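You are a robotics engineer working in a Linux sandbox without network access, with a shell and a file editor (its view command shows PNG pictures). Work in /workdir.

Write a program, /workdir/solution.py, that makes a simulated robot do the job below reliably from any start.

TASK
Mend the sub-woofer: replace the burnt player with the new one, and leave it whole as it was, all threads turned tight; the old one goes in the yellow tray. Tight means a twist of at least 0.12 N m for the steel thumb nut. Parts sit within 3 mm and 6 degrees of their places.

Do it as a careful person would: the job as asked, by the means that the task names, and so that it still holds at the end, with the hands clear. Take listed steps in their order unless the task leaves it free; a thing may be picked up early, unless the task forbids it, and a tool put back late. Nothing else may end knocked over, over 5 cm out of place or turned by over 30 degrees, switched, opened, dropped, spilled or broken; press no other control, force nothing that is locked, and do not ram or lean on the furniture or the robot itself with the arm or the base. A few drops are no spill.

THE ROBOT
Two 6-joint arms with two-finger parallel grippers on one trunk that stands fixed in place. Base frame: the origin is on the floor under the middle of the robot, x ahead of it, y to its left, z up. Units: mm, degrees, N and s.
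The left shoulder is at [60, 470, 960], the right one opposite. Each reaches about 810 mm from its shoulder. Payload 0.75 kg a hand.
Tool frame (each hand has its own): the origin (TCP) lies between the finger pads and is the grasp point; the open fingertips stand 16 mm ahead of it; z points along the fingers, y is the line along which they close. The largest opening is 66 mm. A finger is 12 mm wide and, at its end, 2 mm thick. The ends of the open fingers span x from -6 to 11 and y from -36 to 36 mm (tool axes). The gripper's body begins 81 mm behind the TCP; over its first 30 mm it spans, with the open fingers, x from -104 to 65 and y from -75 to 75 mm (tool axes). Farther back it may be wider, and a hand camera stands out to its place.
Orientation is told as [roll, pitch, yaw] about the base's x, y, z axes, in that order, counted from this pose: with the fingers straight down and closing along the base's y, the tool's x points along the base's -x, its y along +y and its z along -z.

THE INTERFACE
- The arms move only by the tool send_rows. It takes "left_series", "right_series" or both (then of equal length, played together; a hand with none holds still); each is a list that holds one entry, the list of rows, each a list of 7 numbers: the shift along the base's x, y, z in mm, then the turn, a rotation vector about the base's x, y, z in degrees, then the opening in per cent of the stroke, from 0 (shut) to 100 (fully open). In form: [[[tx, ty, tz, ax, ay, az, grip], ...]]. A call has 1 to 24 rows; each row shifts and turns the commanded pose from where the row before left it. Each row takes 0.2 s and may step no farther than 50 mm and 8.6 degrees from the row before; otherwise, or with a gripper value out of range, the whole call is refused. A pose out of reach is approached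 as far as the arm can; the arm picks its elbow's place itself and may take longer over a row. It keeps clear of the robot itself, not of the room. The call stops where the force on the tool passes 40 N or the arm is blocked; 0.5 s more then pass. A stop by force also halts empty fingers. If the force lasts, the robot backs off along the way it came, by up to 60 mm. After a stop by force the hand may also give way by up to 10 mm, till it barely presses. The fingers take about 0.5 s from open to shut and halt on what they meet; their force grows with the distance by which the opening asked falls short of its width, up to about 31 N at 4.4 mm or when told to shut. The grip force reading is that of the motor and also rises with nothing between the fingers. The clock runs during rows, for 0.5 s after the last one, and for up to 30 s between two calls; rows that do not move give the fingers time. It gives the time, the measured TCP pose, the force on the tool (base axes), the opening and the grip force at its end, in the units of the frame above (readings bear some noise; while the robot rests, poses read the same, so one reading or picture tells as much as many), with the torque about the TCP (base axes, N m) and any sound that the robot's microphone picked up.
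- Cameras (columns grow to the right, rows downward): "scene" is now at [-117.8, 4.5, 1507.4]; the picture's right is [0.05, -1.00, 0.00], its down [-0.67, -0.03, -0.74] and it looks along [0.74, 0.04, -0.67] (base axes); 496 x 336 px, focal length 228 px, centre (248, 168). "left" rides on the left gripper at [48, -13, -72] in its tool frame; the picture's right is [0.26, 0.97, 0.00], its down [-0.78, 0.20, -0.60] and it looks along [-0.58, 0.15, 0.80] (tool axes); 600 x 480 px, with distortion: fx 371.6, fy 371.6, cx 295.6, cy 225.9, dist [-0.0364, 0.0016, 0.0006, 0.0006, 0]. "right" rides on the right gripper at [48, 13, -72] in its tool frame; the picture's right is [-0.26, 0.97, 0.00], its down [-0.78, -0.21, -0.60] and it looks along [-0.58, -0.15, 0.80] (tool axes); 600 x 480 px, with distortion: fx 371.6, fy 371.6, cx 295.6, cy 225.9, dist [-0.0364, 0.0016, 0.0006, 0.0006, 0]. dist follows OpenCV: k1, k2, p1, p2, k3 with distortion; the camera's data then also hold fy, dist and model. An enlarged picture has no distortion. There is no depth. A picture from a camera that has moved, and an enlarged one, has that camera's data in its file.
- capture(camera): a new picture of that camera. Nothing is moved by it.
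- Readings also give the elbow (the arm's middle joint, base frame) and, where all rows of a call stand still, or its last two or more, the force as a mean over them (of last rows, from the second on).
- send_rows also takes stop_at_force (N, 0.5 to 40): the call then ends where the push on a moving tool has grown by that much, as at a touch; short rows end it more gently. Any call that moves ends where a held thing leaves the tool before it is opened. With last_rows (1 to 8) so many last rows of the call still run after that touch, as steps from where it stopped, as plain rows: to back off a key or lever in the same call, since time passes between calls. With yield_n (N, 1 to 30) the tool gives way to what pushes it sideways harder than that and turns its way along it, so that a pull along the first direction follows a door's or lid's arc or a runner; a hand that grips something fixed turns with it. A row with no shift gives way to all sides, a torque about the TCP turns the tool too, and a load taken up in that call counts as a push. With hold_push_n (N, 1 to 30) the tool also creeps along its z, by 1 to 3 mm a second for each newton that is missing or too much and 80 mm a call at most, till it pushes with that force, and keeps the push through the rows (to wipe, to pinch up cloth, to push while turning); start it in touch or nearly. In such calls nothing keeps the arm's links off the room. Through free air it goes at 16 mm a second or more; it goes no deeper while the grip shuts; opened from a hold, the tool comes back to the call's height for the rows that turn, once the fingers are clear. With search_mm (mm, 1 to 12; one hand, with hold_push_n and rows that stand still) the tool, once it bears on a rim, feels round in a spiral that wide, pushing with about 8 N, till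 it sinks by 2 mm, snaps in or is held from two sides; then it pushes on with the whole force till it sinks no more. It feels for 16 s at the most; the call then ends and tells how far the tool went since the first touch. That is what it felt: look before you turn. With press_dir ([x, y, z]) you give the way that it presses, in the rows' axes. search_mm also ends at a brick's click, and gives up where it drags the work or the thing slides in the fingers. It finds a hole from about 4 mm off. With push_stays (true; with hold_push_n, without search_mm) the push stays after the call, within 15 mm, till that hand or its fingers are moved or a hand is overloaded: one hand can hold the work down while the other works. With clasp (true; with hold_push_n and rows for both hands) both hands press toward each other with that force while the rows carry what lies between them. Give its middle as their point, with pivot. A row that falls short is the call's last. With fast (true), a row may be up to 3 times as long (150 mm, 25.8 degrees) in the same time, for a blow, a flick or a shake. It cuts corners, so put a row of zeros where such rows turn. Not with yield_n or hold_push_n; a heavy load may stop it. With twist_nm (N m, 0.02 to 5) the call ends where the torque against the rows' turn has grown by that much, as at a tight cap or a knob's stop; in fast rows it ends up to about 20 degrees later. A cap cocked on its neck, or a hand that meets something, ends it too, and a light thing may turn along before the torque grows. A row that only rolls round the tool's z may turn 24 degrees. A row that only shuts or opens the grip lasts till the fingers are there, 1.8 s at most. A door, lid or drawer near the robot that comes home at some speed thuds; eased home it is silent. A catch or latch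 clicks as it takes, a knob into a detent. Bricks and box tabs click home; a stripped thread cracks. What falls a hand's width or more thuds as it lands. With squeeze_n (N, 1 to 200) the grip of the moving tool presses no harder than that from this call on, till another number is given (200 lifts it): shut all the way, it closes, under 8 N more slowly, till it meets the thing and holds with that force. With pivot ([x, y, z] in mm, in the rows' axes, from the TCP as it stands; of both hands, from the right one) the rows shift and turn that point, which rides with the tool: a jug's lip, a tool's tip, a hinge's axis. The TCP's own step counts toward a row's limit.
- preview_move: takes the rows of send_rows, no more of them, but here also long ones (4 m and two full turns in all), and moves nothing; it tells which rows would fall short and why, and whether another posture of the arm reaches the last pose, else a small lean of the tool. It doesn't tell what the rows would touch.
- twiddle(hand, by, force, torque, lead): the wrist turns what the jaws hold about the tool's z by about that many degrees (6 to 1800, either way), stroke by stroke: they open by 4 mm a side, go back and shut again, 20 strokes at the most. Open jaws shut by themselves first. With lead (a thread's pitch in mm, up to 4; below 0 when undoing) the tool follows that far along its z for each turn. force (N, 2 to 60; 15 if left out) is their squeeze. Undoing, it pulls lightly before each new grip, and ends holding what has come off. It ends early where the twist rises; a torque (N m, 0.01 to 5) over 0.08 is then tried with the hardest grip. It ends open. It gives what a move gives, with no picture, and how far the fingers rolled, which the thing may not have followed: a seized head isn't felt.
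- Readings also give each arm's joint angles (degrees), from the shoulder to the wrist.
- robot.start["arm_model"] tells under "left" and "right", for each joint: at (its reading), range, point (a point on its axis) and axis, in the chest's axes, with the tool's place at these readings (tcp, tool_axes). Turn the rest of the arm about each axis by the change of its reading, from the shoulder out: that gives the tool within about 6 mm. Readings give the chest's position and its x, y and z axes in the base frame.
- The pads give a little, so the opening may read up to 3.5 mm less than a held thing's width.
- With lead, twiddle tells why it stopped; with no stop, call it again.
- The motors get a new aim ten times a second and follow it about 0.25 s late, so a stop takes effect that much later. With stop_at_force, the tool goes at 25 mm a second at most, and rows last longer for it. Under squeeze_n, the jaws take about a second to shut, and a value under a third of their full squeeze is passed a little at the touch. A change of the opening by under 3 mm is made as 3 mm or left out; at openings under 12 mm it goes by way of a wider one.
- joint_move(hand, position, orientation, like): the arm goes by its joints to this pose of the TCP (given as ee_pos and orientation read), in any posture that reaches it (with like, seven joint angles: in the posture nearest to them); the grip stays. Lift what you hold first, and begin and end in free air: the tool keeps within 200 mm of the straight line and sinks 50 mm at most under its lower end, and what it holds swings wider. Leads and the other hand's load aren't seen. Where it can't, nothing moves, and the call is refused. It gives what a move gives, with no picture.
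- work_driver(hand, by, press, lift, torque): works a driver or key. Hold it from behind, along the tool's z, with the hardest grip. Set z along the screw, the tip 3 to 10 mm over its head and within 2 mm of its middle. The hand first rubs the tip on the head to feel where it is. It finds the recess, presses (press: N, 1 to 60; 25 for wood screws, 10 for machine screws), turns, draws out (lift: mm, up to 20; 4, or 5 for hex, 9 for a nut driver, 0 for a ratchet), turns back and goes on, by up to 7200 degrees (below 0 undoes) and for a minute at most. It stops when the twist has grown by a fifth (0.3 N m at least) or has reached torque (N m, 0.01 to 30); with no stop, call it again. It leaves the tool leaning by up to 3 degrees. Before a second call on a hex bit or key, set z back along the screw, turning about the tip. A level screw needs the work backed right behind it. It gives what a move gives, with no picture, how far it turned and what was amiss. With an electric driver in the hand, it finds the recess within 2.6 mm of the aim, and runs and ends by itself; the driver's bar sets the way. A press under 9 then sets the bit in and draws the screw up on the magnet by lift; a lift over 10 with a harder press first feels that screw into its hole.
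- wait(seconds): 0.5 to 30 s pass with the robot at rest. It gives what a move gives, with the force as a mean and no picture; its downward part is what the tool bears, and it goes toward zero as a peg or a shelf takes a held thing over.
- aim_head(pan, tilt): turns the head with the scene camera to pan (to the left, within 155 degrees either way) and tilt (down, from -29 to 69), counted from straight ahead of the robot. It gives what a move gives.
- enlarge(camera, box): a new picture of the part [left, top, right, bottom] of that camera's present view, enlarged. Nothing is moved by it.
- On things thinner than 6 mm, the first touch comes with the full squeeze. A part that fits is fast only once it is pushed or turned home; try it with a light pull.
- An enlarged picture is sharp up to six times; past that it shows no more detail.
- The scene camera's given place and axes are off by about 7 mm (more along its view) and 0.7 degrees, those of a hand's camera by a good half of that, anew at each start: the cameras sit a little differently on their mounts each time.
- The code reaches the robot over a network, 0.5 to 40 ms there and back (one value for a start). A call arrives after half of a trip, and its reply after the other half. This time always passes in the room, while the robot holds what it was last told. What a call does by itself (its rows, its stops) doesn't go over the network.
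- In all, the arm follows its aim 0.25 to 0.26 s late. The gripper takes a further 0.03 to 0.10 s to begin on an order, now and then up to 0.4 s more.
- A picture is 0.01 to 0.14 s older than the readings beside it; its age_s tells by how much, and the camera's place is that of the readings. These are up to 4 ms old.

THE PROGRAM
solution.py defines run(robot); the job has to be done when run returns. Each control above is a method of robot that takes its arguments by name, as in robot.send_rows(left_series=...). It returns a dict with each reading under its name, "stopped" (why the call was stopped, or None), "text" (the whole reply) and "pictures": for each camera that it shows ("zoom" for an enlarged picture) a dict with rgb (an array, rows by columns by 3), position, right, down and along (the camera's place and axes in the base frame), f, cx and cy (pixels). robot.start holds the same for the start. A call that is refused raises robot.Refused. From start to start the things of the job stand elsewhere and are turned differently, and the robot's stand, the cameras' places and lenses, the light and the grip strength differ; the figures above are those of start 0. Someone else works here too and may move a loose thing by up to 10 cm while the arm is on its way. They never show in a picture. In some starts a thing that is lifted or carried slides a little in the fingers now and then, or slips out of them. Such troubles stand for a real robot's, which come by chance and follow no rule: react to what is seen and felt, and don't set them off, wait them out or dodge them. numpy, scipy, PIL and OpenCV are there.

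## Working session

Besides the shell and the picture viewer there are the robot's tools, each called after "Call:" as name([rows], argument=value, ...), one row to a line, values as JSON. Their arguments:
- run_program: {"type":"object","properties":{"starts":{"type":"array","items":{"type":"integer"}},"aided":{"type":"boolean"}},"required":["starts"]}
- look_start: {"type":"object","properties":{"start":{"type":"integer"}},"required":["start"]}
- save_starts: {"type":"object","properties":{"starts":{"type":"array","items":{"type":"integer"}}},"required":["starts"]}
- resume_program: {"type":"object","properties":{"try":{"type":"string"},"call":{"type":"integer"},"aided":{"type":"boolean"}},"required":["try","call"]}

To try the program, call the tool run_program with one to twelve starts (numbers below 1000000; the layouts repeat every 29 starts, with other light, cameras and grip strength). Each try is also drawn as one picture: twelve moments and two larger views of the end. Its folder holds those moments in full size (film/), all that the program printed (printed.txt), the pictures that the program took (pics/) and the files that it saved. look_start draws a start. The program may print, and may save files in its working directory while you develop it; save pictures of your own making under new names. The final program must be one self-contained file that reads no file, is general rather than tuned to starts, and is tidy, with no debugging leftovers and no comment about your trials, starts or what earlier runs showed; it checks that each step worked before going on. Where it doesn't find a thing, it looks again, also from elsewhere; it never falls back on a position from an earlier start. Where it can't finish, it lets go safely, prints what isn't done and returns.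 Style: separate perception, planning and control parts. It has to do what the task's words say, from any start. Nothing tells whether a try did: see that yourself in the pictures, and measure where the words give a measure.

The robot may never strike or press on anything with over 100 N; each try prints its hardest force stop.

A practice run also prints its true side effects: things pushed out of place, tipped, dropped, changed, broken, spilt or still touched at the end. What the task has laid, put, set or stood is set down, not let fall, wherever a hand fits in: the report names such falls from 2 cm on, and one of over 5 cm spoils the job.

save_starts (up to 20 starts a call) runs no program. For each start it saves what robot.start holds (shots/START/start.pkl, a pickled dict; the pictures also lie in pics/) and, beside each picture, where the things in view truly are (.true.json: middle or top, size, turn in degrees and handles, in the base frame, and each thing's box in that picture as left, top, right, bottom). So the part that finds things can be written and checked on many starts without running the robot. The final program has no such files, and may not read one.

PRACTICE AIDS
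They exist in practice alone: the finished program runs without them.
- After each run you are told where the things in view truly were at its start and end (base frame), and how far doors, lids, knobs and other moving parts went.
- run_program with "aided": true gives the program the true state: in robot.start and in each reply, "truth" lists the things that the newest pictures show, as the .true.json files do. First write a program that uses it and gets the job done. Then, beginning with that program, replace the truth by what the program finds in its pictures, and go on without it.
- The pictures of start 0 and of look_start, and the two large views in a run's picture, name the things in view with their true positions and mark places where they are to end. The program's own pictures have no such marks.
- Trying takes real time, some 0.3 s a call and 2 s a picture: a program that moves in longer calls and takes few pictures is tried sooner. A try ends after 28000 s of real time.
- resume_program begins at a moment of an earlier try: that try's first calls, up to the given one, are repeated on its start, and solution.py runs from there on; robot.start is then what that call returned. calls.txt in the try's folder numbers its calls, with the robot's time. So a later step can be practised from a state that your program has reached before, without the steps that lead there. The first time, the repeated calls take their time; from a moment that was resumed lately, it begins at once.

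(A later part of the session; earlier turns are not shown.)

```bash
cd /workdir && cat src/g_plan.py src/e_model.py
```

```text
# ======================================================================================
# Planning
# ======================================================================================

CRUISE = 180.  # the height over the table that fingers and loads keep on their way
REACH_SPARE = 14.


class Relief:
    """A map of heights over the table, to tell where hands and parts have room."""

    def __init__(self, bench, but=None, booked=()):
        self.table = bench.table
        self.heights = bench.ground.copy()
        for shape, T in [(thing.shape, thing.pose) for thing in bench.resting(but)] + list(booked):
            for corners in shape.corners:
                corners, patch = apply(T, corners), np.zeros_like(self.heights)
                cv2.fillConvexPoly(patch, cv2.convexHull(map_cells(corners)), corners[:, 2].max() - self.table)
                np.maximum(self.heights, patch, out=self.heights)
        self._grown = {0: self.heights}

    def top(self, points, margin=0):
        """The greatest height within the margin of each point."""
        if margin not in self._grown:
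            self._grown[margin] = cv2.dilate(self.heights, disc(margin))
        cells = map_cells(points)
        return self._grown[margin][cells[..., 1], cells[..., 0]]

    def has_room(self, part, poses, margin, level=0.):
        outline = grid(*[np.linspace(-half, half, int(half / 5) + 2) for half in part.half], [0])
        if not part.period:
            outline, margin = np.zeros((1, 3)), margin + part.half[0]
        heights = self.top(spread_out(poses, outline), margin)
        return (np.abs(heights - level) < 1).all(-1)

    def clears(self, arm, tools, opening, margin):
        """Which of the tool poses leave fingers, gripper and forearm clear of everything."""
        fingers = np.array([(x, side * (opening / 2 + y), TIP - h)
                            for h in (0, 6, 13, 21, 30, 42, 55, 70, 85) for side in (-1, 1)
                            for x, y in ((-2.6 - .36 * h, 0), (7.2 + .2 * h, 0), (7.2 + .2 * h, 2 + .44 * h))])
        body = np.r_[grid(np.linspace(-104, 65, 8), np.linspace(-75, 75, 7), [-81]),
                     grid((-104, -20, 65), (-75, -25, 25, 75), (-115, -150)), grid((-40, 40), (-40, 40), (-185, -225))]
        wrist = arm.wrist(tools)[:, None]
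        forearm = wrist + unit(arm.shoulder - wrist) * np.arange(0, 241, 40)[:, None]
        free = np.ones(len(tools), bool)
        for points, around, above in ((spread_out(tools, fingers), margin / 5, -1.5),
                                      (spread_out(tools, body), margin, 6), (forearm, 35, 35)):
            free &= (points[..., 2] - self.table - self.top(points, around) > above).all(-1)
        return free


def spread_out(poses, points):
    return np.einsum("nij,pj->npi", poses[:, :3, :3], points, optimize=True) + poses[:, None, :3, 3]


def grasps(part):
    """The tool's poses on a part, and what each costs."""
    choices = grid(part.closings, part.leans)
    poses = [shift(*part.hold) @ shift(z=4 * np.cos(np.radians(lean)) + 5 * abs(np.sin(np.radians(lean))))
             @ spin(closing) @ pose(FINGERS_DOWN @ turn((0, lean, 0))) @ shift(-1.5, 0, 4 - TIP)
             for closing, lean in choices]
    return np.array(poses), np.abs(choices[:, 1])


def within_reach(arm, tool, spare=8.):
    """The tool's pose, leaned about the fingertips as far as the arm needs to get there."""
    tip = shift(*apply(tool, TIP * UP))
    lean = tip @ pose(turn(.5 * np.cross(arm.outward(tip[:3, 3]), UP))) @ inv(tip)
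    for _ in range(140):
        if arm.slack(tool) >= spare:
            break
        tool = lean @ tool
    return tool


def viewpoint(arm, mount, target, distance, roll=0., lean=0.):
    """A tool pose from which the hand's camera has the target in plain view."""
    sight = mount[:3, :3] @ unit((0, -.24, 1))
    for lean in np.arange(lean, 75, 2):
        R = turn(lean * np.cross(arm.outward(target), UP)) @ turn((arm.bearing(target) + roll) * UP) @ FINGERS_DOWN
        tool = pose(R, target - R @ (mount[:3, 3] + distance * sight))
        if arm.slack(tool) > 20:
            break
    return tool


def route(arm, start, goal, height):
    """Tool poses that lead up to the height, across, and down to the goal, a row apart."""
    def describe(tool):
        lean = np.cross(-UP, tool[:3, 2])
        return np.r_[tool[:3, 3], unit(lean) * np.degrees(np.arccos(np.clip(-tool[2, 2], -1, 1))), arm.roll(tool)]

    def build(state):
        return pose(turn(state[3:6]) @ turn((arm.bearing(state[:3]) + state[6]) * UP) @ FINGERS_DOWN, state[:3])

    corners = np.array([describe(start)] * 2 + [describe(goal)] * 2)
    corners[1:3, 2] = np.maximum(corners[1:3, 2], height)
    poses = []
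    for here, there, pace in zip(corners, corners[1:], (20, 30, 20)):
        change = there - here
        count = int(np.ceil(max(norm(change[:3]) / pace, norm(change[3:]) / 6)))
        poses += [within_reach(arm, build(here + change * (k + 1) / count)) for k in range(count)]
        poses += poses[-1:]
    return poses


class Leg:
    """One pick and place: which arm takes the part, as standing how, by which grasp, to where."""

    def __init__(self, side, stance, grasp, target, last):
        self.side, self.stance, self.grasp, self.target, self.last = side, stance, grasp, target, last


class Planner:
    def __init__(self, bench, arms):
        self.bench, self.arms = bench, arms
        self.sides = list(arms)
        self.worker = None  # the arm that takes the sub-woofer apart
        self.booked = {}  # the parking place of each part

    def costs(self, part, poses, relief, spare=0.):
        """What it costs to hold a part at each pose, by arm and grasp; infinite where it can't be."""
        holds, leans = grasps(part)
        tools = np.asarray(poses).reshape(-1, 1, 4, 4) @ holds
        costs = np.full((len(tools), len(self.arms), len(holds)), np.inf)
        for index, arm in enumerate(self.arms.values()):
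            roll = np.abs(arm.roll(tools))
            inward = -np.einsum("...i,...i", tools[..., :3, 2], arm.outward(tools[..., :3, 3]))
            near = np.linalg.norm((arm.wrist(tools) - arm.shoulder)[..., :2], axis=-1)
            fine = (arm.slack(shift(z=part.depth + 15) @ tools) > REACH_SPARE + spare) & (roll < 135 - spare)
            fine &= (inward < .35 - spare / 100) & (near > 215 + spare)
            if fine.any():
                fine[fine] = relief.clears(arm, tools[fine], part.gape, 10 + spare)
            costs[:, index] = np.where(fine, leans + (roll / 30) ** 2, np.inf)
        return costs

    def stances(self, part):
        """Turns of a part that don't matter, or that the closing fingers will give it, and their costs."""
        if part.seated:
            return [(np.eye(4), 0)]
        if not part.period:
            return [(spin(angle), abs(angle) / 3) for angle in range(-90, 90, 15)]
        if len(part.leans) > 1:
            middle = shift(z=part.height * 2 / 3)
            return [(middle @ spin(swing) @ pose(turn((rock, 0, 0))) @ inv(middle), 8 * abs(rock) + 5 * abs(swing))
                    for rock, swing in grid((0, -8, 8, -16, 16, -24, 24), (0, -15, 15))]
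        return [(np.eye(4), 0)]

    def booked_relief(self, part):
        return Relief(self.bench, part, [(other.shape, T) for other, T in self.booked.items() if other is not part])

    def free_spots(self, part, headings, margin, pitch=15):
        """The poses on the bare table where a part has room, also from the places booked for others."""
        relief = self.booked_relief(part)
        places = grid(np.arange(*MAP_X, pitch), np.arange(*MAP_Y, pitch), [self.bench.table])
        places = places[relief.top(places, margin) == 0]
        poses = np.array([shift(*place) @ spin(angle) for place in places for angle in headings]).reshape(-1, 4, 4)
        return poses[relief.has_room(part, poses, margin)]

    def leg(self, part, goals, prices=0., held_by=None):
        """The first leg of the cheapest way to one of the goals, if need be by way of the table."""
        relief, goals = Relief(self.bench, part), np.array(goals)
        turns, turn_costs = map(np.array, zip(*self.stances(part)))
        take = self.costs(part, part.pose @ turns, relief) + turn_costs[:, None, None]
        if held_by:
            take[:] = np.inf
            grasp = np.argmin([norm(rotvec(part.local @ hold)) for hold in grasps(part)[0]])
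            take[0, self.sides.index(held_by), grasp] = 0
        put = direct = self.costs(part, goals, relief) + np.reshape(prices, (-1, 1, 1))
        targets = goals
        if (take.min(0) + put.min(0)).min() > 120:
            spots = self.free_spots(part, range(0, 360, 20), 25, 25)
            if len(spots):
                stop, targets = self.costs(part, spots, relief, 8), np.r_[goals, spots]
                for _ in range(2):
                    onward = (stop + put.min(0)).min((1, 2), keepdims=True)
                    put = np.r_[direct, stop + onward + 80]
        total = take.min(0) + put.min(0)
        if not np.isfinite(total.min()):
            raise Mishap(f"no way was found to move the {part.name}")
        arm, grasp = np.unravel_index(total.argmin(), total.shape)
        target = put[:, arm, grasp].argmin()
        return Leg(self.sides[arm], turns[take[:, arm, grasp].argmin()], grasps(part)[0][grasp],
                   targets[target], target < len(goals))

    def book(self, part):
        """Books a place on the table for a seated part, near its seat and well clear of other things."""
        relief = self.booked_relief(part)
        seat = self.bench.woofer.pose @ part.seat
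        tools = shift(z=part.depth + 15) @ seat @ grasps(part)[0]
        usable = np.array([(arm.slack(tools) > REACH_SPARE) & (abs(arm.roll(tools)) < 125) & (side == self.worker)
                           for side, arm in self.arms.items()])
        for margin in (26, 18):
            spots = self.free_spots(part, heading(seat) + np.arange(-90, 91, 30), margin)
            costs = np.where(usable, self.costs(part, spots, relief, 12), np.inf).min((1, 2))
            costs += [norm(gap(spot, seat)) / 5 for spot in spots]
            if np.isfinite(costs).any():
                self.booked[part] = spots[costs.argmin()]
                return self.booked[part]
        raise Mishap(f"there is no room on the table for the {part.name}")

    def slide_is_free(self, goals, margin):
        woofer, relief = self.bench.woofer, Relief(self.bench, self.bench.woofer)
        free = relief.has_room(woofer, goals, margin)
        for share in (.3, .6):
            free &= relief.has_room(woofer, share * goals + (1 - share) * woofer.pose, 0)
        return free

    def working_place(self):
        """The nearest place for the sub-woofer where the arm with more room reaches every part upright."""
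        bench, box = self.bench, self.bench.woofer.pose
        if self.worker is None:
            spots = self.free_spots(bench.frame, (0, 90), 30) @ grasps(bench.frame)[0][0]
            self.worker = max(self.arms, key=lambda side: np.sum(self.arms[side].slack(spots) > 30))
        arm = self.arms[self.worker]
        tools = np.array([shift(z=part.depth + 15) @ part.seat @ grasps(part)[0][0]
                          for part in (bench.panel, bench.frame, *bench.knobs, *bench.nuts)])
        if arm.slack(box @ tools).min() > REACH_SPARE + 4:
            return box
        steps = sorted(grid(np.arange(-200, 201, 5), np.arange(-200, 201, 5)), key=norm)
        places = np.array([shift(*step) @ box for step in steps])
        places = places[arm.slack(places[:, None] @ tools).min(1) > REACH_SPARE + 12]
        for margin in (25, 10):
            free = self.slide_is_free(places, margin)
            if free.any():
                return places[free][0]
        raise Mishap("the sub-woofer can't be brought within reach")

    def slide(self, goal):
        """The arm and the grasp on the port's ring by which to slide the sub-woofer to the goal."""
        woofer = self.bench.woofer
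        costs = self.costs(woofer, [woofer.pose], Relief(self.bench))[0] \
            + self.costs(woofer, [goal], Relief(self.bench, woofer))[0]
        if not np.isfinite(costs.min()):
            raise Mishap("the sub-woofer is out of reach")
        arm, grasp = np.unravel_index(costs.argmin(), costs.shape)
        return self.sides[arm], grasps(woofer)[0][grasp]


# ======================================================================================
# Estimation: where the hands truly are
# ======================================================================================

class Kinematics:
    """One arm as its motors read it. Joint vectors leave out the seventh, fixed joint."""
    MOVING = [0, 1, 3, 4, 5, 6]

    def __init__(self, start, side):
        model = start["arm_model"][side]
        chest = pose(np.array(start["chest axes"], float).T, start["chest position"])
        self.home = np.array(model["at"])[self.MOVING]
        self.limits = np.array(model["range"])[self.MOVING]
        self.axes = unit(np.array(model["axis"])[self.MOVING] @ chest[:3, :3].T)
        self.points = apply(chest, np.array(model["point"])[self.MOVING])
        self.tool = chest @ pose(Rotation.from_matrix(np.array(model["tool_axes"]).T).as_matrix(), model["tcp"])
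        self.shoulder, elbow, wrist = self.points[[1, 2, 4]]
        self.hand_length = norm(self.tool[:3, 3] - wrist)
        self.full_reach = norm(elbow - self.shoulder) + norm(wrist - elbow)

    def chain(self, joints):
        """The tool's pose, and each joint's axis and a point on it."""
        T, axes, points = np.eye(4), [], []
        for axis, point, angle in zip(self.axes, self.points, joints - self.home):
            axes.append(T[:3, :3] @ axis)
            points.append(apply(T, point))
            R = turn(axis * angle)
            T = T @ pose(R, point - R @ point)
        return T @ self.tool, np.array(axes), np.array(points)

    def jacobian(self, joints):
        tool, axes, points = self.chain(joints)
        return np.r_[np.radians(np.cross(axes, tool[:3, 3] - points)).T, axes.T]

    def solve(self, goal, joints):
        for _ in range(40):
            error = gap(goal, self.chain(joints)[0])
            if norm(error) < .01:
                break
            J = self.jacobian(joints)
            step = np.linalg.solve(J.T @ J + 1e-3 * np.eye(6), J.T @ error)
            joints = joints + step / max(1, np.abs(step).max() / 12)
        return joints

    def wrist(self, tool):
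        return tool[..., :3, 3] - self.hand_length * tool[..., :3, 2]

    def slack(self, tool):
        """How much farther from the shoulder the wrist could still go."""
        return self.full_reach - np.linalg.norm(self.wrist(tool) - self.shoulder, axis=-1)

    def outward(self, place):
        return unit((place - self.shoulder) * (1, 1, 0))

    def bearing(self, place):
        away = place - self.shoulder
        return np.degrees(np.arctan2(away[..., 1], away[..., 0]))

    def roll(self, tool):
        """How far the hand is turned about its fingers from facing straight outward."""
        R = tool[..., :3, :3] @ FINGERS_DOWN
        yaw = np.degrees(np.arctan2(R[..., 1, 0] - R[..., 0, 1], R[..., 0, 0] + R[..., 1, 1]))
        return wrap(yaw - self.bearing(tool[..., :3, 3]))


class Calibration:
    """A Kalman filter over both arms' errors and the sub-woofer's place, fed by the hand cameras.

    For each arm: six joint offsets, three sags under gravity, the foot's and the camera's mount.
    For the sub-woofer: x, y, z and heading."""
    ARM_SPREAD = np.r_[1.2, 1, 1.2, 3, 3, 3, .5, .5, .5, 1.5, 1.5, 2, .2, .2, .1, .4, .4, .4, .15, .15, .15]
    NOISE = np.r_[.25, .25, .25, .07, .07, .07]

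    def __init__(self, arms, box):
        size = len(self.ARM_SPREAD)
        self.arms = arms
        self.part = {"left": slice(0, size), "right": slice(size, 2 * size)}
        self.state = np.r_[np.zeros(2 * size), box[:3, 3], heading(box)]
        self.covariance = np.diag(np.r_[self.ARM_SPREAD, self.ARM_SPREAD, 15, 15, 15, 3] ** 2)
        self.mounts = {}

    def box(self, state=None):
        x, y, z, angle = (self.state if state is None else state)[-4:]
        return shift(x, y, z) @ spin(angle)

    def move_box(self, box):
        self.state[[-4, -3, -1]] = *box[:2, 3], heading(box)
        self.doubt_box(10, 5)

    def doubt_box(self, distance, angle):
        self.covariance[-4:, -4:] += np.diag(np.square([distance, distance, 0, angle]))

    def tool(self, side, read, joints, state=None):
        """The true pose of a tool that reads as given."""
        errors, arm = (self.state if state is None else state)[self.part[side]], self.arms[side]
        plain, axes, points = arm.chain(joints)
        hand_middle = apply(plain, (0, 0, -100))
        lever = np.einsum("ij,ij->i", np.cross(hand_middle - points, -UP), axes)
        offsets = errors[:6].copy()
        offsets[1:5] += errors[[6, 7, 8, 8]] * lever[1:5] / (500, 300, 100, 100)
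        foot = shift(*arm.shoulder)
        return foot @ motion(errors[9:15]) @ inv(foot) @ arm.chain(joints + offsets)[0] @ inv(plain) @ read

    def mount(self, side, state=None):
        return motion((self.state if state is None else state)[self.part[side]][15:]) @ self.mounts[side]

    def innovation(self, side, read, joints, fit, frame, state):
        """How the seen box differs from the expected one, the slope of that, and its covariance."""
        def error(values):
            camera = self.tool(side, read, joints, values) @ self.mount(side, values)
            return gap(inv(frame) @ fit.T @ inv(self.box(values)) @ camera @ frame, np.eye(4))

        residual, slope = error(state), np.zeros((6, len(state)))
        for k in np.r_[np.arange(len(state))[self.part[side]], -4:0]:
            nudged = state.copy()
            nudged[k] += .01
            slope[:, k] = (residual - error(nudged)) / .01
        return residual, slope, slope @ self.covariance @ slope.T + fit.covariance + np.diag(self.NOISE ** 2)

    def surprise(self, *sighting):
        residual, _, covariance = self.innovation(*sighting, self.state)
        return float(np.sqrt(residual @ np.linalg.solve(covariance, residual)))

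    def learn(self, *sighting):
        state = self.state
        for _ in range(2):
            residual, slope, covariance = self.innovation(*sighting, state)
            gain = self.covariance @ slope.T @ np.linalg.inv(covariance)
            state = self.state + gain @ (residual + slope @ (state - self.state))
        self.state = state
        self.covariance -= gain @ covariance @ gain.T
```

```bash
cd /workdir && cat src/h_hand.py src/i_eyes.py
```

```text
# ======================================================================================
# Control: one hand
# ======================================================================================

STILL = np.zeros(6)


class Hand:
    """The joints are soft and sticky. The tool stops at a repeatable place only if it comes down
    to it the same way each time, and it follows small shifts much better than small turns."""
    STROKE = 66.
    STIFFNESS = np.array([43, 265, 227, 78, 37, 10.])  # of the joints, in N m for a radian
    SAG, DRAG = 5., 12.  # the loads, in N, by which the tool hangs under its aim at rest, and going up
    ROLL_FRICTION = .04  # N m

    def __init__(self, robot, side, calibration):
        self.robot, self.side, self.calibration = robot, side, calibration
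        self.arm = calibration.arms[side]
        self.note(robot.start)
        self.told_mount = inv(self.arm.tool) @ View(robot.start["pictures"][side]).read
        calibration.mounts[side] = self.told_mount
        self.grip, self.load, self.sounds = 100., None, ""
        self.aim = moved(self.read, self.SAG * self.give())  # the pose that the rows have commanded
        self.free_lag = STILL  # how the aim differed from the tool when that last came down in free air
        self.slanted = 0.  # the strain that the aim is set aside for

    # ---- readings

    def note(self, reply):
        angles = reply[self.side + "_orientation"]
        self.read = pose(Rotation.from_euler("xyz", angles, degrees=True).as_matrix() @ FINGERS_DOWN,
                         reply[self.side + "_ee_pos"])
        self.joints = np.array(reply[self.side + "_joint angles"], float)[Kinematics.MOVING]
        self.opening = float(reply[self.side + "_grip_width"])
        self.force = np.array(reply.get(self.side + "_mean force", reply[self.side + "_force"]), float)
        self.torque = np.array(reply[self.side + "_torque"], float)

    @property
    def pose(self):
        return self.calibration.tool(self.side, self.read, self.joints)

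    @property
    def strain(self):
        """How far the aim pulls upward on the tool, in mm."""
        return self.aim[2, 3] - self.read[2, 3] - self.free_lag[2]

    def give(self):
        """How the aim has to leave the tool for each newton of a plumb pull."""
        J = self.arm.jacobian(self.joints)
        return J @ np.degrees(np.degrees(J[2]) / 1000 / self.STIFFNESS)

    def miss(self, goal):
        """The way from the fingertips, or from the foot of their load, to where they are at the goal."""
        point = self.load.local[:3, 3] if self.load else TIP * UP
        return apply(goal, point) - apply(self.pose, point)

    def reading_for(self, goal):
        """What the tool will read when it truly is at the goal."""
        joints = self.joints.copy()
        for waypoint in route(self.arm, self.read, goal, 0)[3::4]:
            joints = self.arm.solve(waypoint, joints)
        read = goal
        for _ in range(3):
            joints = self.arm.solve(within_reach(self.arm, read), joints)
            read = read @ inv(self.calibration.tool(self.side, read, joints)) @ goal
        return within_reach(self.arm, read)

    # ---- moves through free air

    def send(self, steps, grips=None):
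        grips = [self.grip] * len(steps) if grips is None else grips
        rows = [[float(value) for value in step] + [float(grip)] for step, grip in zip(steps, grips)]
        self.grip = grips[-1]
        for first in range(0, len(rows), 24):
            try:
                reply = self.robot.send_rows(**{self.side + "_series": [rows[first:first + 24]]})
            except self.robot.Refused as refusal:
                raise Mishap(f"a move was refused: {refusal}") from refusal
            self.note(reply)
            self.sounds += " ".join(line for line in reply["text"].splitlines() if line.startswith("heard"))
            for step in steps[first:first + 24]:
                self.aim = moved(self.aim, step)
            trouble = reply["stopped"] or "short by" in reply["text"] and "a move fell short"
            if trouble:
                self.aim, self.free_lag, self.slanted = pose(self.aim[:3, :3], self.read[:3, 3]), STILL, 0.
                if norm(gap(self.aim, self.read)) > 3:
                    self.aim = self.read
            if self.load and self.opening < self.load.width - 8:
                part, self.load = self.load, None
                part.place(part.pose)
                raise Lost(part)
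            if trouble:
                raise Mishap(trouble)

    def follow(self, aims, pause=1):
        aims = [self.aim] + aims
        self.send([step for here, there in zip(aims, aims[1:]) for step in split(gap(there, here), 45)] + [STILL] * pause)

    def run_up(self, aim):
        """The pose over an aim from which every joint takes up its play on the way down."""
        outward = self.arm.outward(aim[:3, 3])
        return within_reach(self.arm, shift(*(25 * UP - 2 * outward + 3 * np.cross(UP, outward))) @ aim, 2)

    def come_down(self, way, aim):
        self.follow(way + [moved(aim, gap(way[-1], aim) * share) for share in (1, .6, .25, 0)], 2)
        self.free_lag, self.slanted = gap(self.aim, self.read), 0.

    def travel(self, goal):
        """Goes to a pose by way of a height at which hand and load pass over everything."""
        hanging = TIP
        if self.load:
            hanging = max(TIP, self.pose[2, 3] - apply(self.load.pose, np.concatenate(self.load.shape.corners))[:, 2].min())
        height = self.calibration.box()[2, 3] + CRUISE + hanging + self.read[2, 3] - self.pose[2, 3] + 10
        change = gap(goal, self.pose)
        if norm(change[:2]) < 8 and norm(change[3:]) < 8:
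            height = 0
        aim = self.reading_for(goal)
        self.come_down(route(self.arm, self.aim, self.run_up(aim), height), aim)

    def settle(self, goal, across=.5, along=1.5):
        """Comes down to a nearby goal again and again, with a better aim each time, till it is there."""
        wanted = self.reading_for(goal)
        for attempt in range(7):
            miss, twist = self.miss(goal), gap(wanted, self.read)[3:]
            askew = norm(twist[:2]) > 1.2 or abs(twist[2]) > .7
            if attempt and self.force[2] > 7:
                if miss[2] < -3.5:
                    raise Mishap(f"something is in the way of the {self.side} hand")
                goal = shift(z=-miss[2]) @ goal
                miss[2] = (self.force[2] - 5) / 3
            if attempt and not askew and norm(miss[:2]) < across and abs(miss[2]) < along:
                return
            miss *= np.where(np.abs(miss) < (1, 1, 2), .7, 1)
            aim = moved(self.aim, gap(wanted, self.read)) if askew and attempt < 3 else shift(*miss) @ self.aim
            aim = within_reach(self.arm, aim, 3)
            top = self.run_up(aim)
            self.come_down([moved(self.aim, gap(top, self.aim) / 2), top], aim)

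    def rise(self, height):
        strain = self.DRAG * self.give()[2]
        start = moved(self.aim, self.slant(strain) + np.r_[0, 0, max(strain - self.strain, 0), 0, 0, 0])
        self.follow([within_reach(self.arm, shift(z=z) @ start, 3) for z in np.linspace(0, height, int(height / 8) + 2)])

    def withdraw(self):
        """Lets go of what it isn't carrying, and rises clear of the work."""
        if not self.load and not self.grip:
            self.ease()
            self.set_grip(self.opening + 10)
        depth = self.calibration.box()[2, 3] + CRUISE + TIP - self.pose[2, 3]
        if depth > 0:
            self.rise(min(depth, 45))

    def retire(self):
        """Goes out of the way of the other arm and of the scene camera."""
        side = np.sign(self.arm.shoulder[1])
        goal = pose(FINGERS_DOWN, self.arm.shoulder + (190, -40 * side, 130))
        if norm(gap(goal, self.pose)[:3]) > 40:
            self.travel(goal)

    # ---- moves in touch

        self.send([STILL], [float(np.clip(100 * opening / self.STROKE, 0, 100))])

    def slant(self, strain):
        """The step aside that makes a plumb force of a strain."""
        give, change, self.slanted = self.give(), strain - self.slanted, strain
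        return change * give / give[2] * (1, 1, 0, 1, 1, 1)

    def ease(self, lift=SAG):
        """Takes back what the hand presses or pulls with. With no lift, it just stays in touch."""
        self.slanted = lift * self.give()[2]
        self.send(split(self.free_lag + lift * self.give() - gap(self.aim, self.read), 8) + [STILL])

    def inch(self, height, toward=None):
        """A short step up or down, steered toward the plumb line through a pose."""
        aside = (0, 0) if toward is None else np.clip(.6 * self.miss(toward)[:2], -1, 1)
        strain = self.strain + height / 2 if abs(self.strain) > 3 or height > 0 else 0
        self.send([np.r_[aside, height, 0, 0, 0] + self.slant(strain), STILL])

    def sink(self, goal, steer_above=0.):
        """Goes down over the goal till it bears lightly, or is 8 mm under it; gives the height left."""
        drag, self.sounds = np.clip(self.force[2], 2, 6), ""
        for _ in range(30):
            height = -self.miss(goal)[2]
            if self.force[2] > drag + 4 or self.strain < -8 or height < -8:
                break
            self.inch(-4 if height > 6 else -2.5, goal if height > steer_above and self.strain > -3 else None)
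        return -self.miss(goal)[2]

    def press(self, force):
        """Presses down with up to that force; tells whether something has snapped home."""
        while self.force[2] < force and norm(self.force) < 35 and self.strain > -60 and "snap" not in self.sounds:
            self.inch(-3 if self.force[2] < 24 else -1.5)
        return "snap" in self.sounds

    def pull(self, height, force):
        """Draws straight up with up to that force; tells whether it rose that far with no great load."""
        start = self.pose
        self.ease()
        while self.force[2] > -force and self.strain < 60:
            self.inch(3, start)
            risen = -self.miss(start)[2]
            if risen > 3.5 and self.force[2] < -11:
                return False
            if risen >= height:
                return True
        return False

    def stroke(self, angle, end, count=1, shares=(.5, .5, 0)):
        """Opens, rolls back by the angle, grips and turns by these shares of it toward the pose `end`.
        Angles run anticlockwise from above. Along the closing line the aim follows the force, not the eye."""
        miss, askew, closing = self.miss(end), gap(end, self.pose)[3:], self.pose[:3, 1]
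        miss = .5 * (miss - closing * (miss @ closing)) + .07 * self.force * (1, 1, 0)
        fix = np.r_[np.clip(miss, -4, 4), np.clip(.5 * askew, -3, 3) * (norm(askew) > 1.5)]
        roll = np.r_[0, 0, 0, -moved(self.aim, fix)[:3, 2] * angle]
        steps = [share * roll for share in (0, 0, -.5, -.5, 0, *shares)] * count
        steps[1] = fix
        self.send(steps, ([100 * 28 / self.STROKE] * 4 + [0.] * (1 + len(shares))) * count)

    def wind(self, angle):
        """Rolls clockwise by a small angle; gives the twist that the gripped thing then takes."""
        readings = []
        for part in (angle, 0):
            self.send([np.r_[0, 0, 0, self.aim[:3, 2] * part]])
            readings.append(self.torque[2])
        return np.mean(readings) - self.ROLL_FRICTION


def split(six, pace):
    """A move as rows of at most that many mm, and of a turn that a row allows."""
    count = int(max(1, np.ceil(norm(six[:3]) / pace), np.ceil(norm(six[3:]) / 7.5)))
    return [six / count] * count


# ======================================================================================
# Looking: taking pictures from the right places, and keeping the beliefs up to date
# ======================================================================================

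TABLE_GUESS = 740.
FOUND = .42  # the least score at which a thing counts as seen


class Eyes:
    def __init__(self, robot, bench, hands, calibration):
        self.robot, self.bench, self.hands, self.calibration = robot, bench, hands, calibration
        self.scene_fix = np.eye(4)  # brings the scene camera into line with the hands

    # ---- pictures

    def zoomed(self, camera, view, points):
        """An enlarged picture of these points (camera frame), if they are in the camera's view."""
        pixels, size = view.project(points), (view.width, view.height)
        low, high = np.clip(pixels.min(0), 0, size), np.clip(pixels.max(0), 0, size)
        if (high - low).min() < 20:
            return view
        return View(self.robot.enlarge(camera=camera, box=[int(value) for value in (*low, *high)])["pictures"]["zoom"])

    def scene(self, centre, reach):
        view = View(self.robot.capture(camera="scene")["pictures"]["scene"])
        corners = centre + grid((-1, 1), (-1, 1), (0, 1)) * np.r_[np.broadcast_to(reach, 2), 40]
        view = self.zoomed("scene", view, apply(inv(self.scene_fix @ view.read), corners))
        view.pose = self.scene_fix @ view.read
        return view

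    def through(self, hand, of_load=False):
        view, mount = View(self.robot.capture(camera=hand.side)["pictures"][hand.side]), self.calibration.mount(hand.side)
        view.pose = hand.pose @ mount
        view.screens.append((finger_shape(hand.opening, .7), inv(mount)))
        if hand.load and not of_load:
            view.screens.append((hand.load.shape, inv(mount) @ hand.load.local))
        return view

    def look_at(self, hand, target, distance, roll=0., lean=0.):
        tool = viewpoint(hand.arm, hand.told_mount, target, distance, roll, lean)
        while apply(tool, TIP * UP)[2] < self.bench.table + CRUISE + 10:
            distance += 10
            tool = viewpoint(hand.arm, hand.told_mount, target, distance, roll, lean)
        hand.travel(tool)
        return self.through(hand)

    def views_around(self, centre):
        """Views for a search, nearest first, each with the middle and the radius of what it covers."""
        for hand in self.hands.values():
            hand.retire()
        centre = np.r_[centre[:2], self.bench.table]
        tiles = sorted(grid((330, 560), np.arange(-460, 461, 230), [centre[2]]), key=lambda tile: norm(tile - centre))
        for tile in [centre] + tiles:
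            yield self.scene(tile, 170), tile, 135
        for tile in [centre] + tiles[:6]:
            for hand in sorted(self.hands.values(), key=lambda hand: norm(tile - hand.arm.shoulder)):
                if 330 < norm(tile - hand.arm.shoulder) < 800 and not hand.load:
                    view = self.look_at(hand, tile, 340)
                    hand.retire()
                    yield view, tile, 150

    # ---- the sub-woofer

    def spot_woofer(self, view, centre, radius, rise):
        shape = self.bench.assembly()
        score, T = best_standing(view, shape, overhead_guesses(view, shape, np.eye(4), centre, radius, range(0, 360, 4)), rise)
        return level(T) if score > FOUND - .07 else None

    def survey(self):
        """Finds the things of the job, gauges both arms against the sub-woofer and maps the table."""
        for hand in self.hands.values():
            hand.retire()
        for pan in (0, 35, -35):
            self.robot.aim_head(pan=pan, tilt=52)
            middle = apply(spin(pan), (460, 0, TABLE_GUESS))
            wide = self.scene(middle, (280, 600))
            box = self.spot_woofer(wide, middle, 400, 3)
            if box is not None:
                box = self.spot_woofer(self.scene(apply(box, DECK * UP), 150), box[:3, 3], 40, 5)
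            if box is not None:
                break
        else:
            raise Mishap("the sub-woofer was not found")
        self.calibration.state[-4:] = *box[:3, 3], heading(box)
        for hand in sorted(self.hands.values(), key=lambda hand: norm(box[:3, 3] - hand.arm.shoulder)):
            self.gauge(hand)
        self.scene_fix = self.calibration.box() @ inv(box) @ self.scene_fix
        wide.pose = self.scene_fix @ wide.read
        middle[2] = self.bench.table
        for part in (self.bench.tray, self.bench.new):
            self.seek(part, part.pose[:3, 3] if self.spot(wide, part, middle, 400) else middle)
        self.bench.ground = ground_map(wide, self.bench.resting(), self.bench.table)

    def gauge(self, hand):
        """Learns where the camera sits from the fingers, then the arm's errors from several views."""
        self.look_at(hand, apply(self.calibration.box(), 142 * UP), 280)
        told = seen = inv(hand.told_mount)
        for opening, widths in ((66, (15, 12, 8, 6, 4, 3, 2, 1, 1, 1)), (36, (3, 2, 1, 1))):
            hand.set_grip(opening)
            view = self.through(hand)
            view.screens.clear()
            seen = refine(view, finger_shape(hand.opening), told, np.eye(4), (4, 4, 4, .5, .5, .5), seen, widths).T
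        self.calibration.mounts[hand.side] = inv(seen)
        hand.set_grip(66)
        for distance, roll, lean in ((280, 0, 0), (230, 55, 5), (230, -55, 5), (190, 0, 25), (170, 0, 0)):
            self.sight(hand, self.look_at(hand, apply(self.calibration.box(), 142 * UP), distance, roll, lean), 0)
        hand.retire()

    def sight(self, hand, view=None, doubt=1.5):
        """Measures the sub-woofer from a hand's camera. It may have slid by `doubt` mm, or been moved."""
        view, shape, calibration = view or self.through(hand), self.bench.assembly(), self.calibration
        frame = inv(calibration.mount(hand.side))

        def best_fit(reach):
            expected = inv(view.pose) @ calibration.box()
            starts = [expected] + (swivel_guesses(view, shape, expected, reach) if reach else [])
            return max((refine(view, shape, expected, frame, (20, 20, 20, 6, 6, 6) if not doubt else (8, 8, 3, 1, 1, 4), start)
                        for start in starts), key=lambda fit: fit.merit)

        fit = best_fit(0)
        if fit.merit < .62 or not doubt:
            fit = best_fit(70)
        if fit.merit < FOUND:
            box = self.spot_woofer(view, calibration.box()[:3, 3], 140, 2)
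            if box is not None:
                calibration.move_box(box)
                fit = best_fit(20)
        if fit.merit < FOUND:
            raise Lost(self.bench.woofer)
        sighting = hand.side, hand.read, hand.joints, fit, frame
        calibration.doubt_box(doubt, doubt / 2)
        if calibration.surprise(*sighting) > 6:
            calibration.doubt_box(15, 6)
        calibration.learn(*sighting)
        view.pose = hand.pose @ calibration.mount(hand.side)
        return view

    # ---- loose parts

    def accept(self, view, part, guesses):
        """Takes the best of the guesses for the part's place, if the picture bears it out."""
        others = [other.pose[:3, 3] for other in self.bench.resting(part) if other.width == part.width]
        guesses = [guess for guess in guesses if all(norm(guess[:3, 3] - other) > 14 for other in others)]
        score, T = best_standing(view, part.shape, guesses)
        if score < FOUND:
            return False
        T = level(T)
        if part.pose is not None and part.period < 360:
            change = heading(T) - heading(part.pose)
            T = T @ spin((wrap(change, part.period) if part.period else 0) - change)
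        part.place(T, self.bench.woofer if T[2, 3] > self.bench.table + DECK - 10 else None)
        return True

    def spot(self, view, part, centre, radius):
        """Looks for a part that stands within the radius of the centre, and at its level."""
        headings = np.arange(0, part.period, 5) if part.period else [0]
        return self.accept(view, part, overhead_guesses(view, part.shape, np.eye(4), centre, radius, headings))

    def confirm(self, hand, part):
        """Measures a thing from close by, where it is believed to be."""
        view = self.through(hand)
        if self.bench.woofer in (part, part.carrier):
            self.sight(hand, view)
        if part is self.bench.woofer or part.seated:
            return
        headings = heading(part.pose) + (np.arange(-8, 9, 4) if part.period else np.zeros(1))
        guesses = overhead_guesses(view, part.shape, np.eye(4), part.pose[:3, 3], 10, headings, 3)
        if not self.accept(view, part, guesses + [part.pose]):
            raise Lost(part)

    def locate(self, hand, part):
        """Looks for a part from well above the place where it was last seen."""
        place = part.pose[:3, 3]
        if not self.spot(self.look_at(hand, place + part.height * UP, 220), part, place, 120):
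            raise Lost(part)

    def find_again(self, part):
        """Looks for a thing that has gone: first from over its last place, then everywhere."""
        woofer, place = self.bench.woofer, part.pose[:3, 3]
        hand = min(self.hands.values(), key=lambda hand: norm(hand.pose[:3, 3] - place))
        if part is woofer or part.seated:
            try:
                view = self.sight(hand, self.look_at(hand, apply(woofer.pose, DECK * UP), 260))
            except Lost:
                return self.seek(woofer, place)
            if part is woofer or best_standing(view, part.shape, [part.pose])[0] > FOUND:
                return
        centre = np.r_[place[:2], self.bench.table]
        view = self.look_at(hand, centre, 300)
        if not any(self.spot(view, part, centre + height * UP, 130) for height in self.levels(part)):
            self.seek(part, place)

    def seek(self, part, near):
        """Searches the whole table for a thing."""
        for view, centre, radius in self.views_around(near):
            if part is self.bench.woofer:
                box = self.spot_woofer(view, centre, radius + 100, 2)
                if box is not None:
                    return self.calibration.move_box(box)
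            elif any(self.spot(view, part, centre + height * UP, radius) for height in self.levels(part)):
                return
        raise Mishap(f"the {part.name} was not found")

    def levels(self, part):
        """The heights over the table at which a part may have come to stand."""
        if part in (self.bench.tray, self.bench.panel) or self.bench.ground is None:
            return [0]
        return [0, DECK + 32] if self.bench.panel.seated else [0, DECK, 32]

    def check_load(self, hand, part, held, standing=False):
        """How a part sits between the fingers. One view tells little of its depth, but while the
        part is still standing its height is known, and later it can only have slid downward."""
        view, camera = self.through(hand, of_load=True), inv(self.calibration.mount(hand.side))
        pads = shift(1.5, 0, TIP - 4)
        if standing:
            spread, starts = (2.5, .6, .15, .4, .6, 1.5), grid((0, -3, 3), [0])
        elif part.period:
            spread, starts = (2, .3, 2, 1, 5, 1.5), grid((0, -3, 3), (0, 3))
        else:
            spread, starts = (.3, .2, 1, .2, .4, 1), grid([0], (0, 2.5, 5))
        fit = max((refine(view, part.shape, camera @ held, camera @ pads, spread, camera @ shift(x, 0, z) @ held)
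                   for x, z in starts), key=lambda fit: fit.merit)
        return inv(camera) @ fit.T if fit.merit > .3 else held
```

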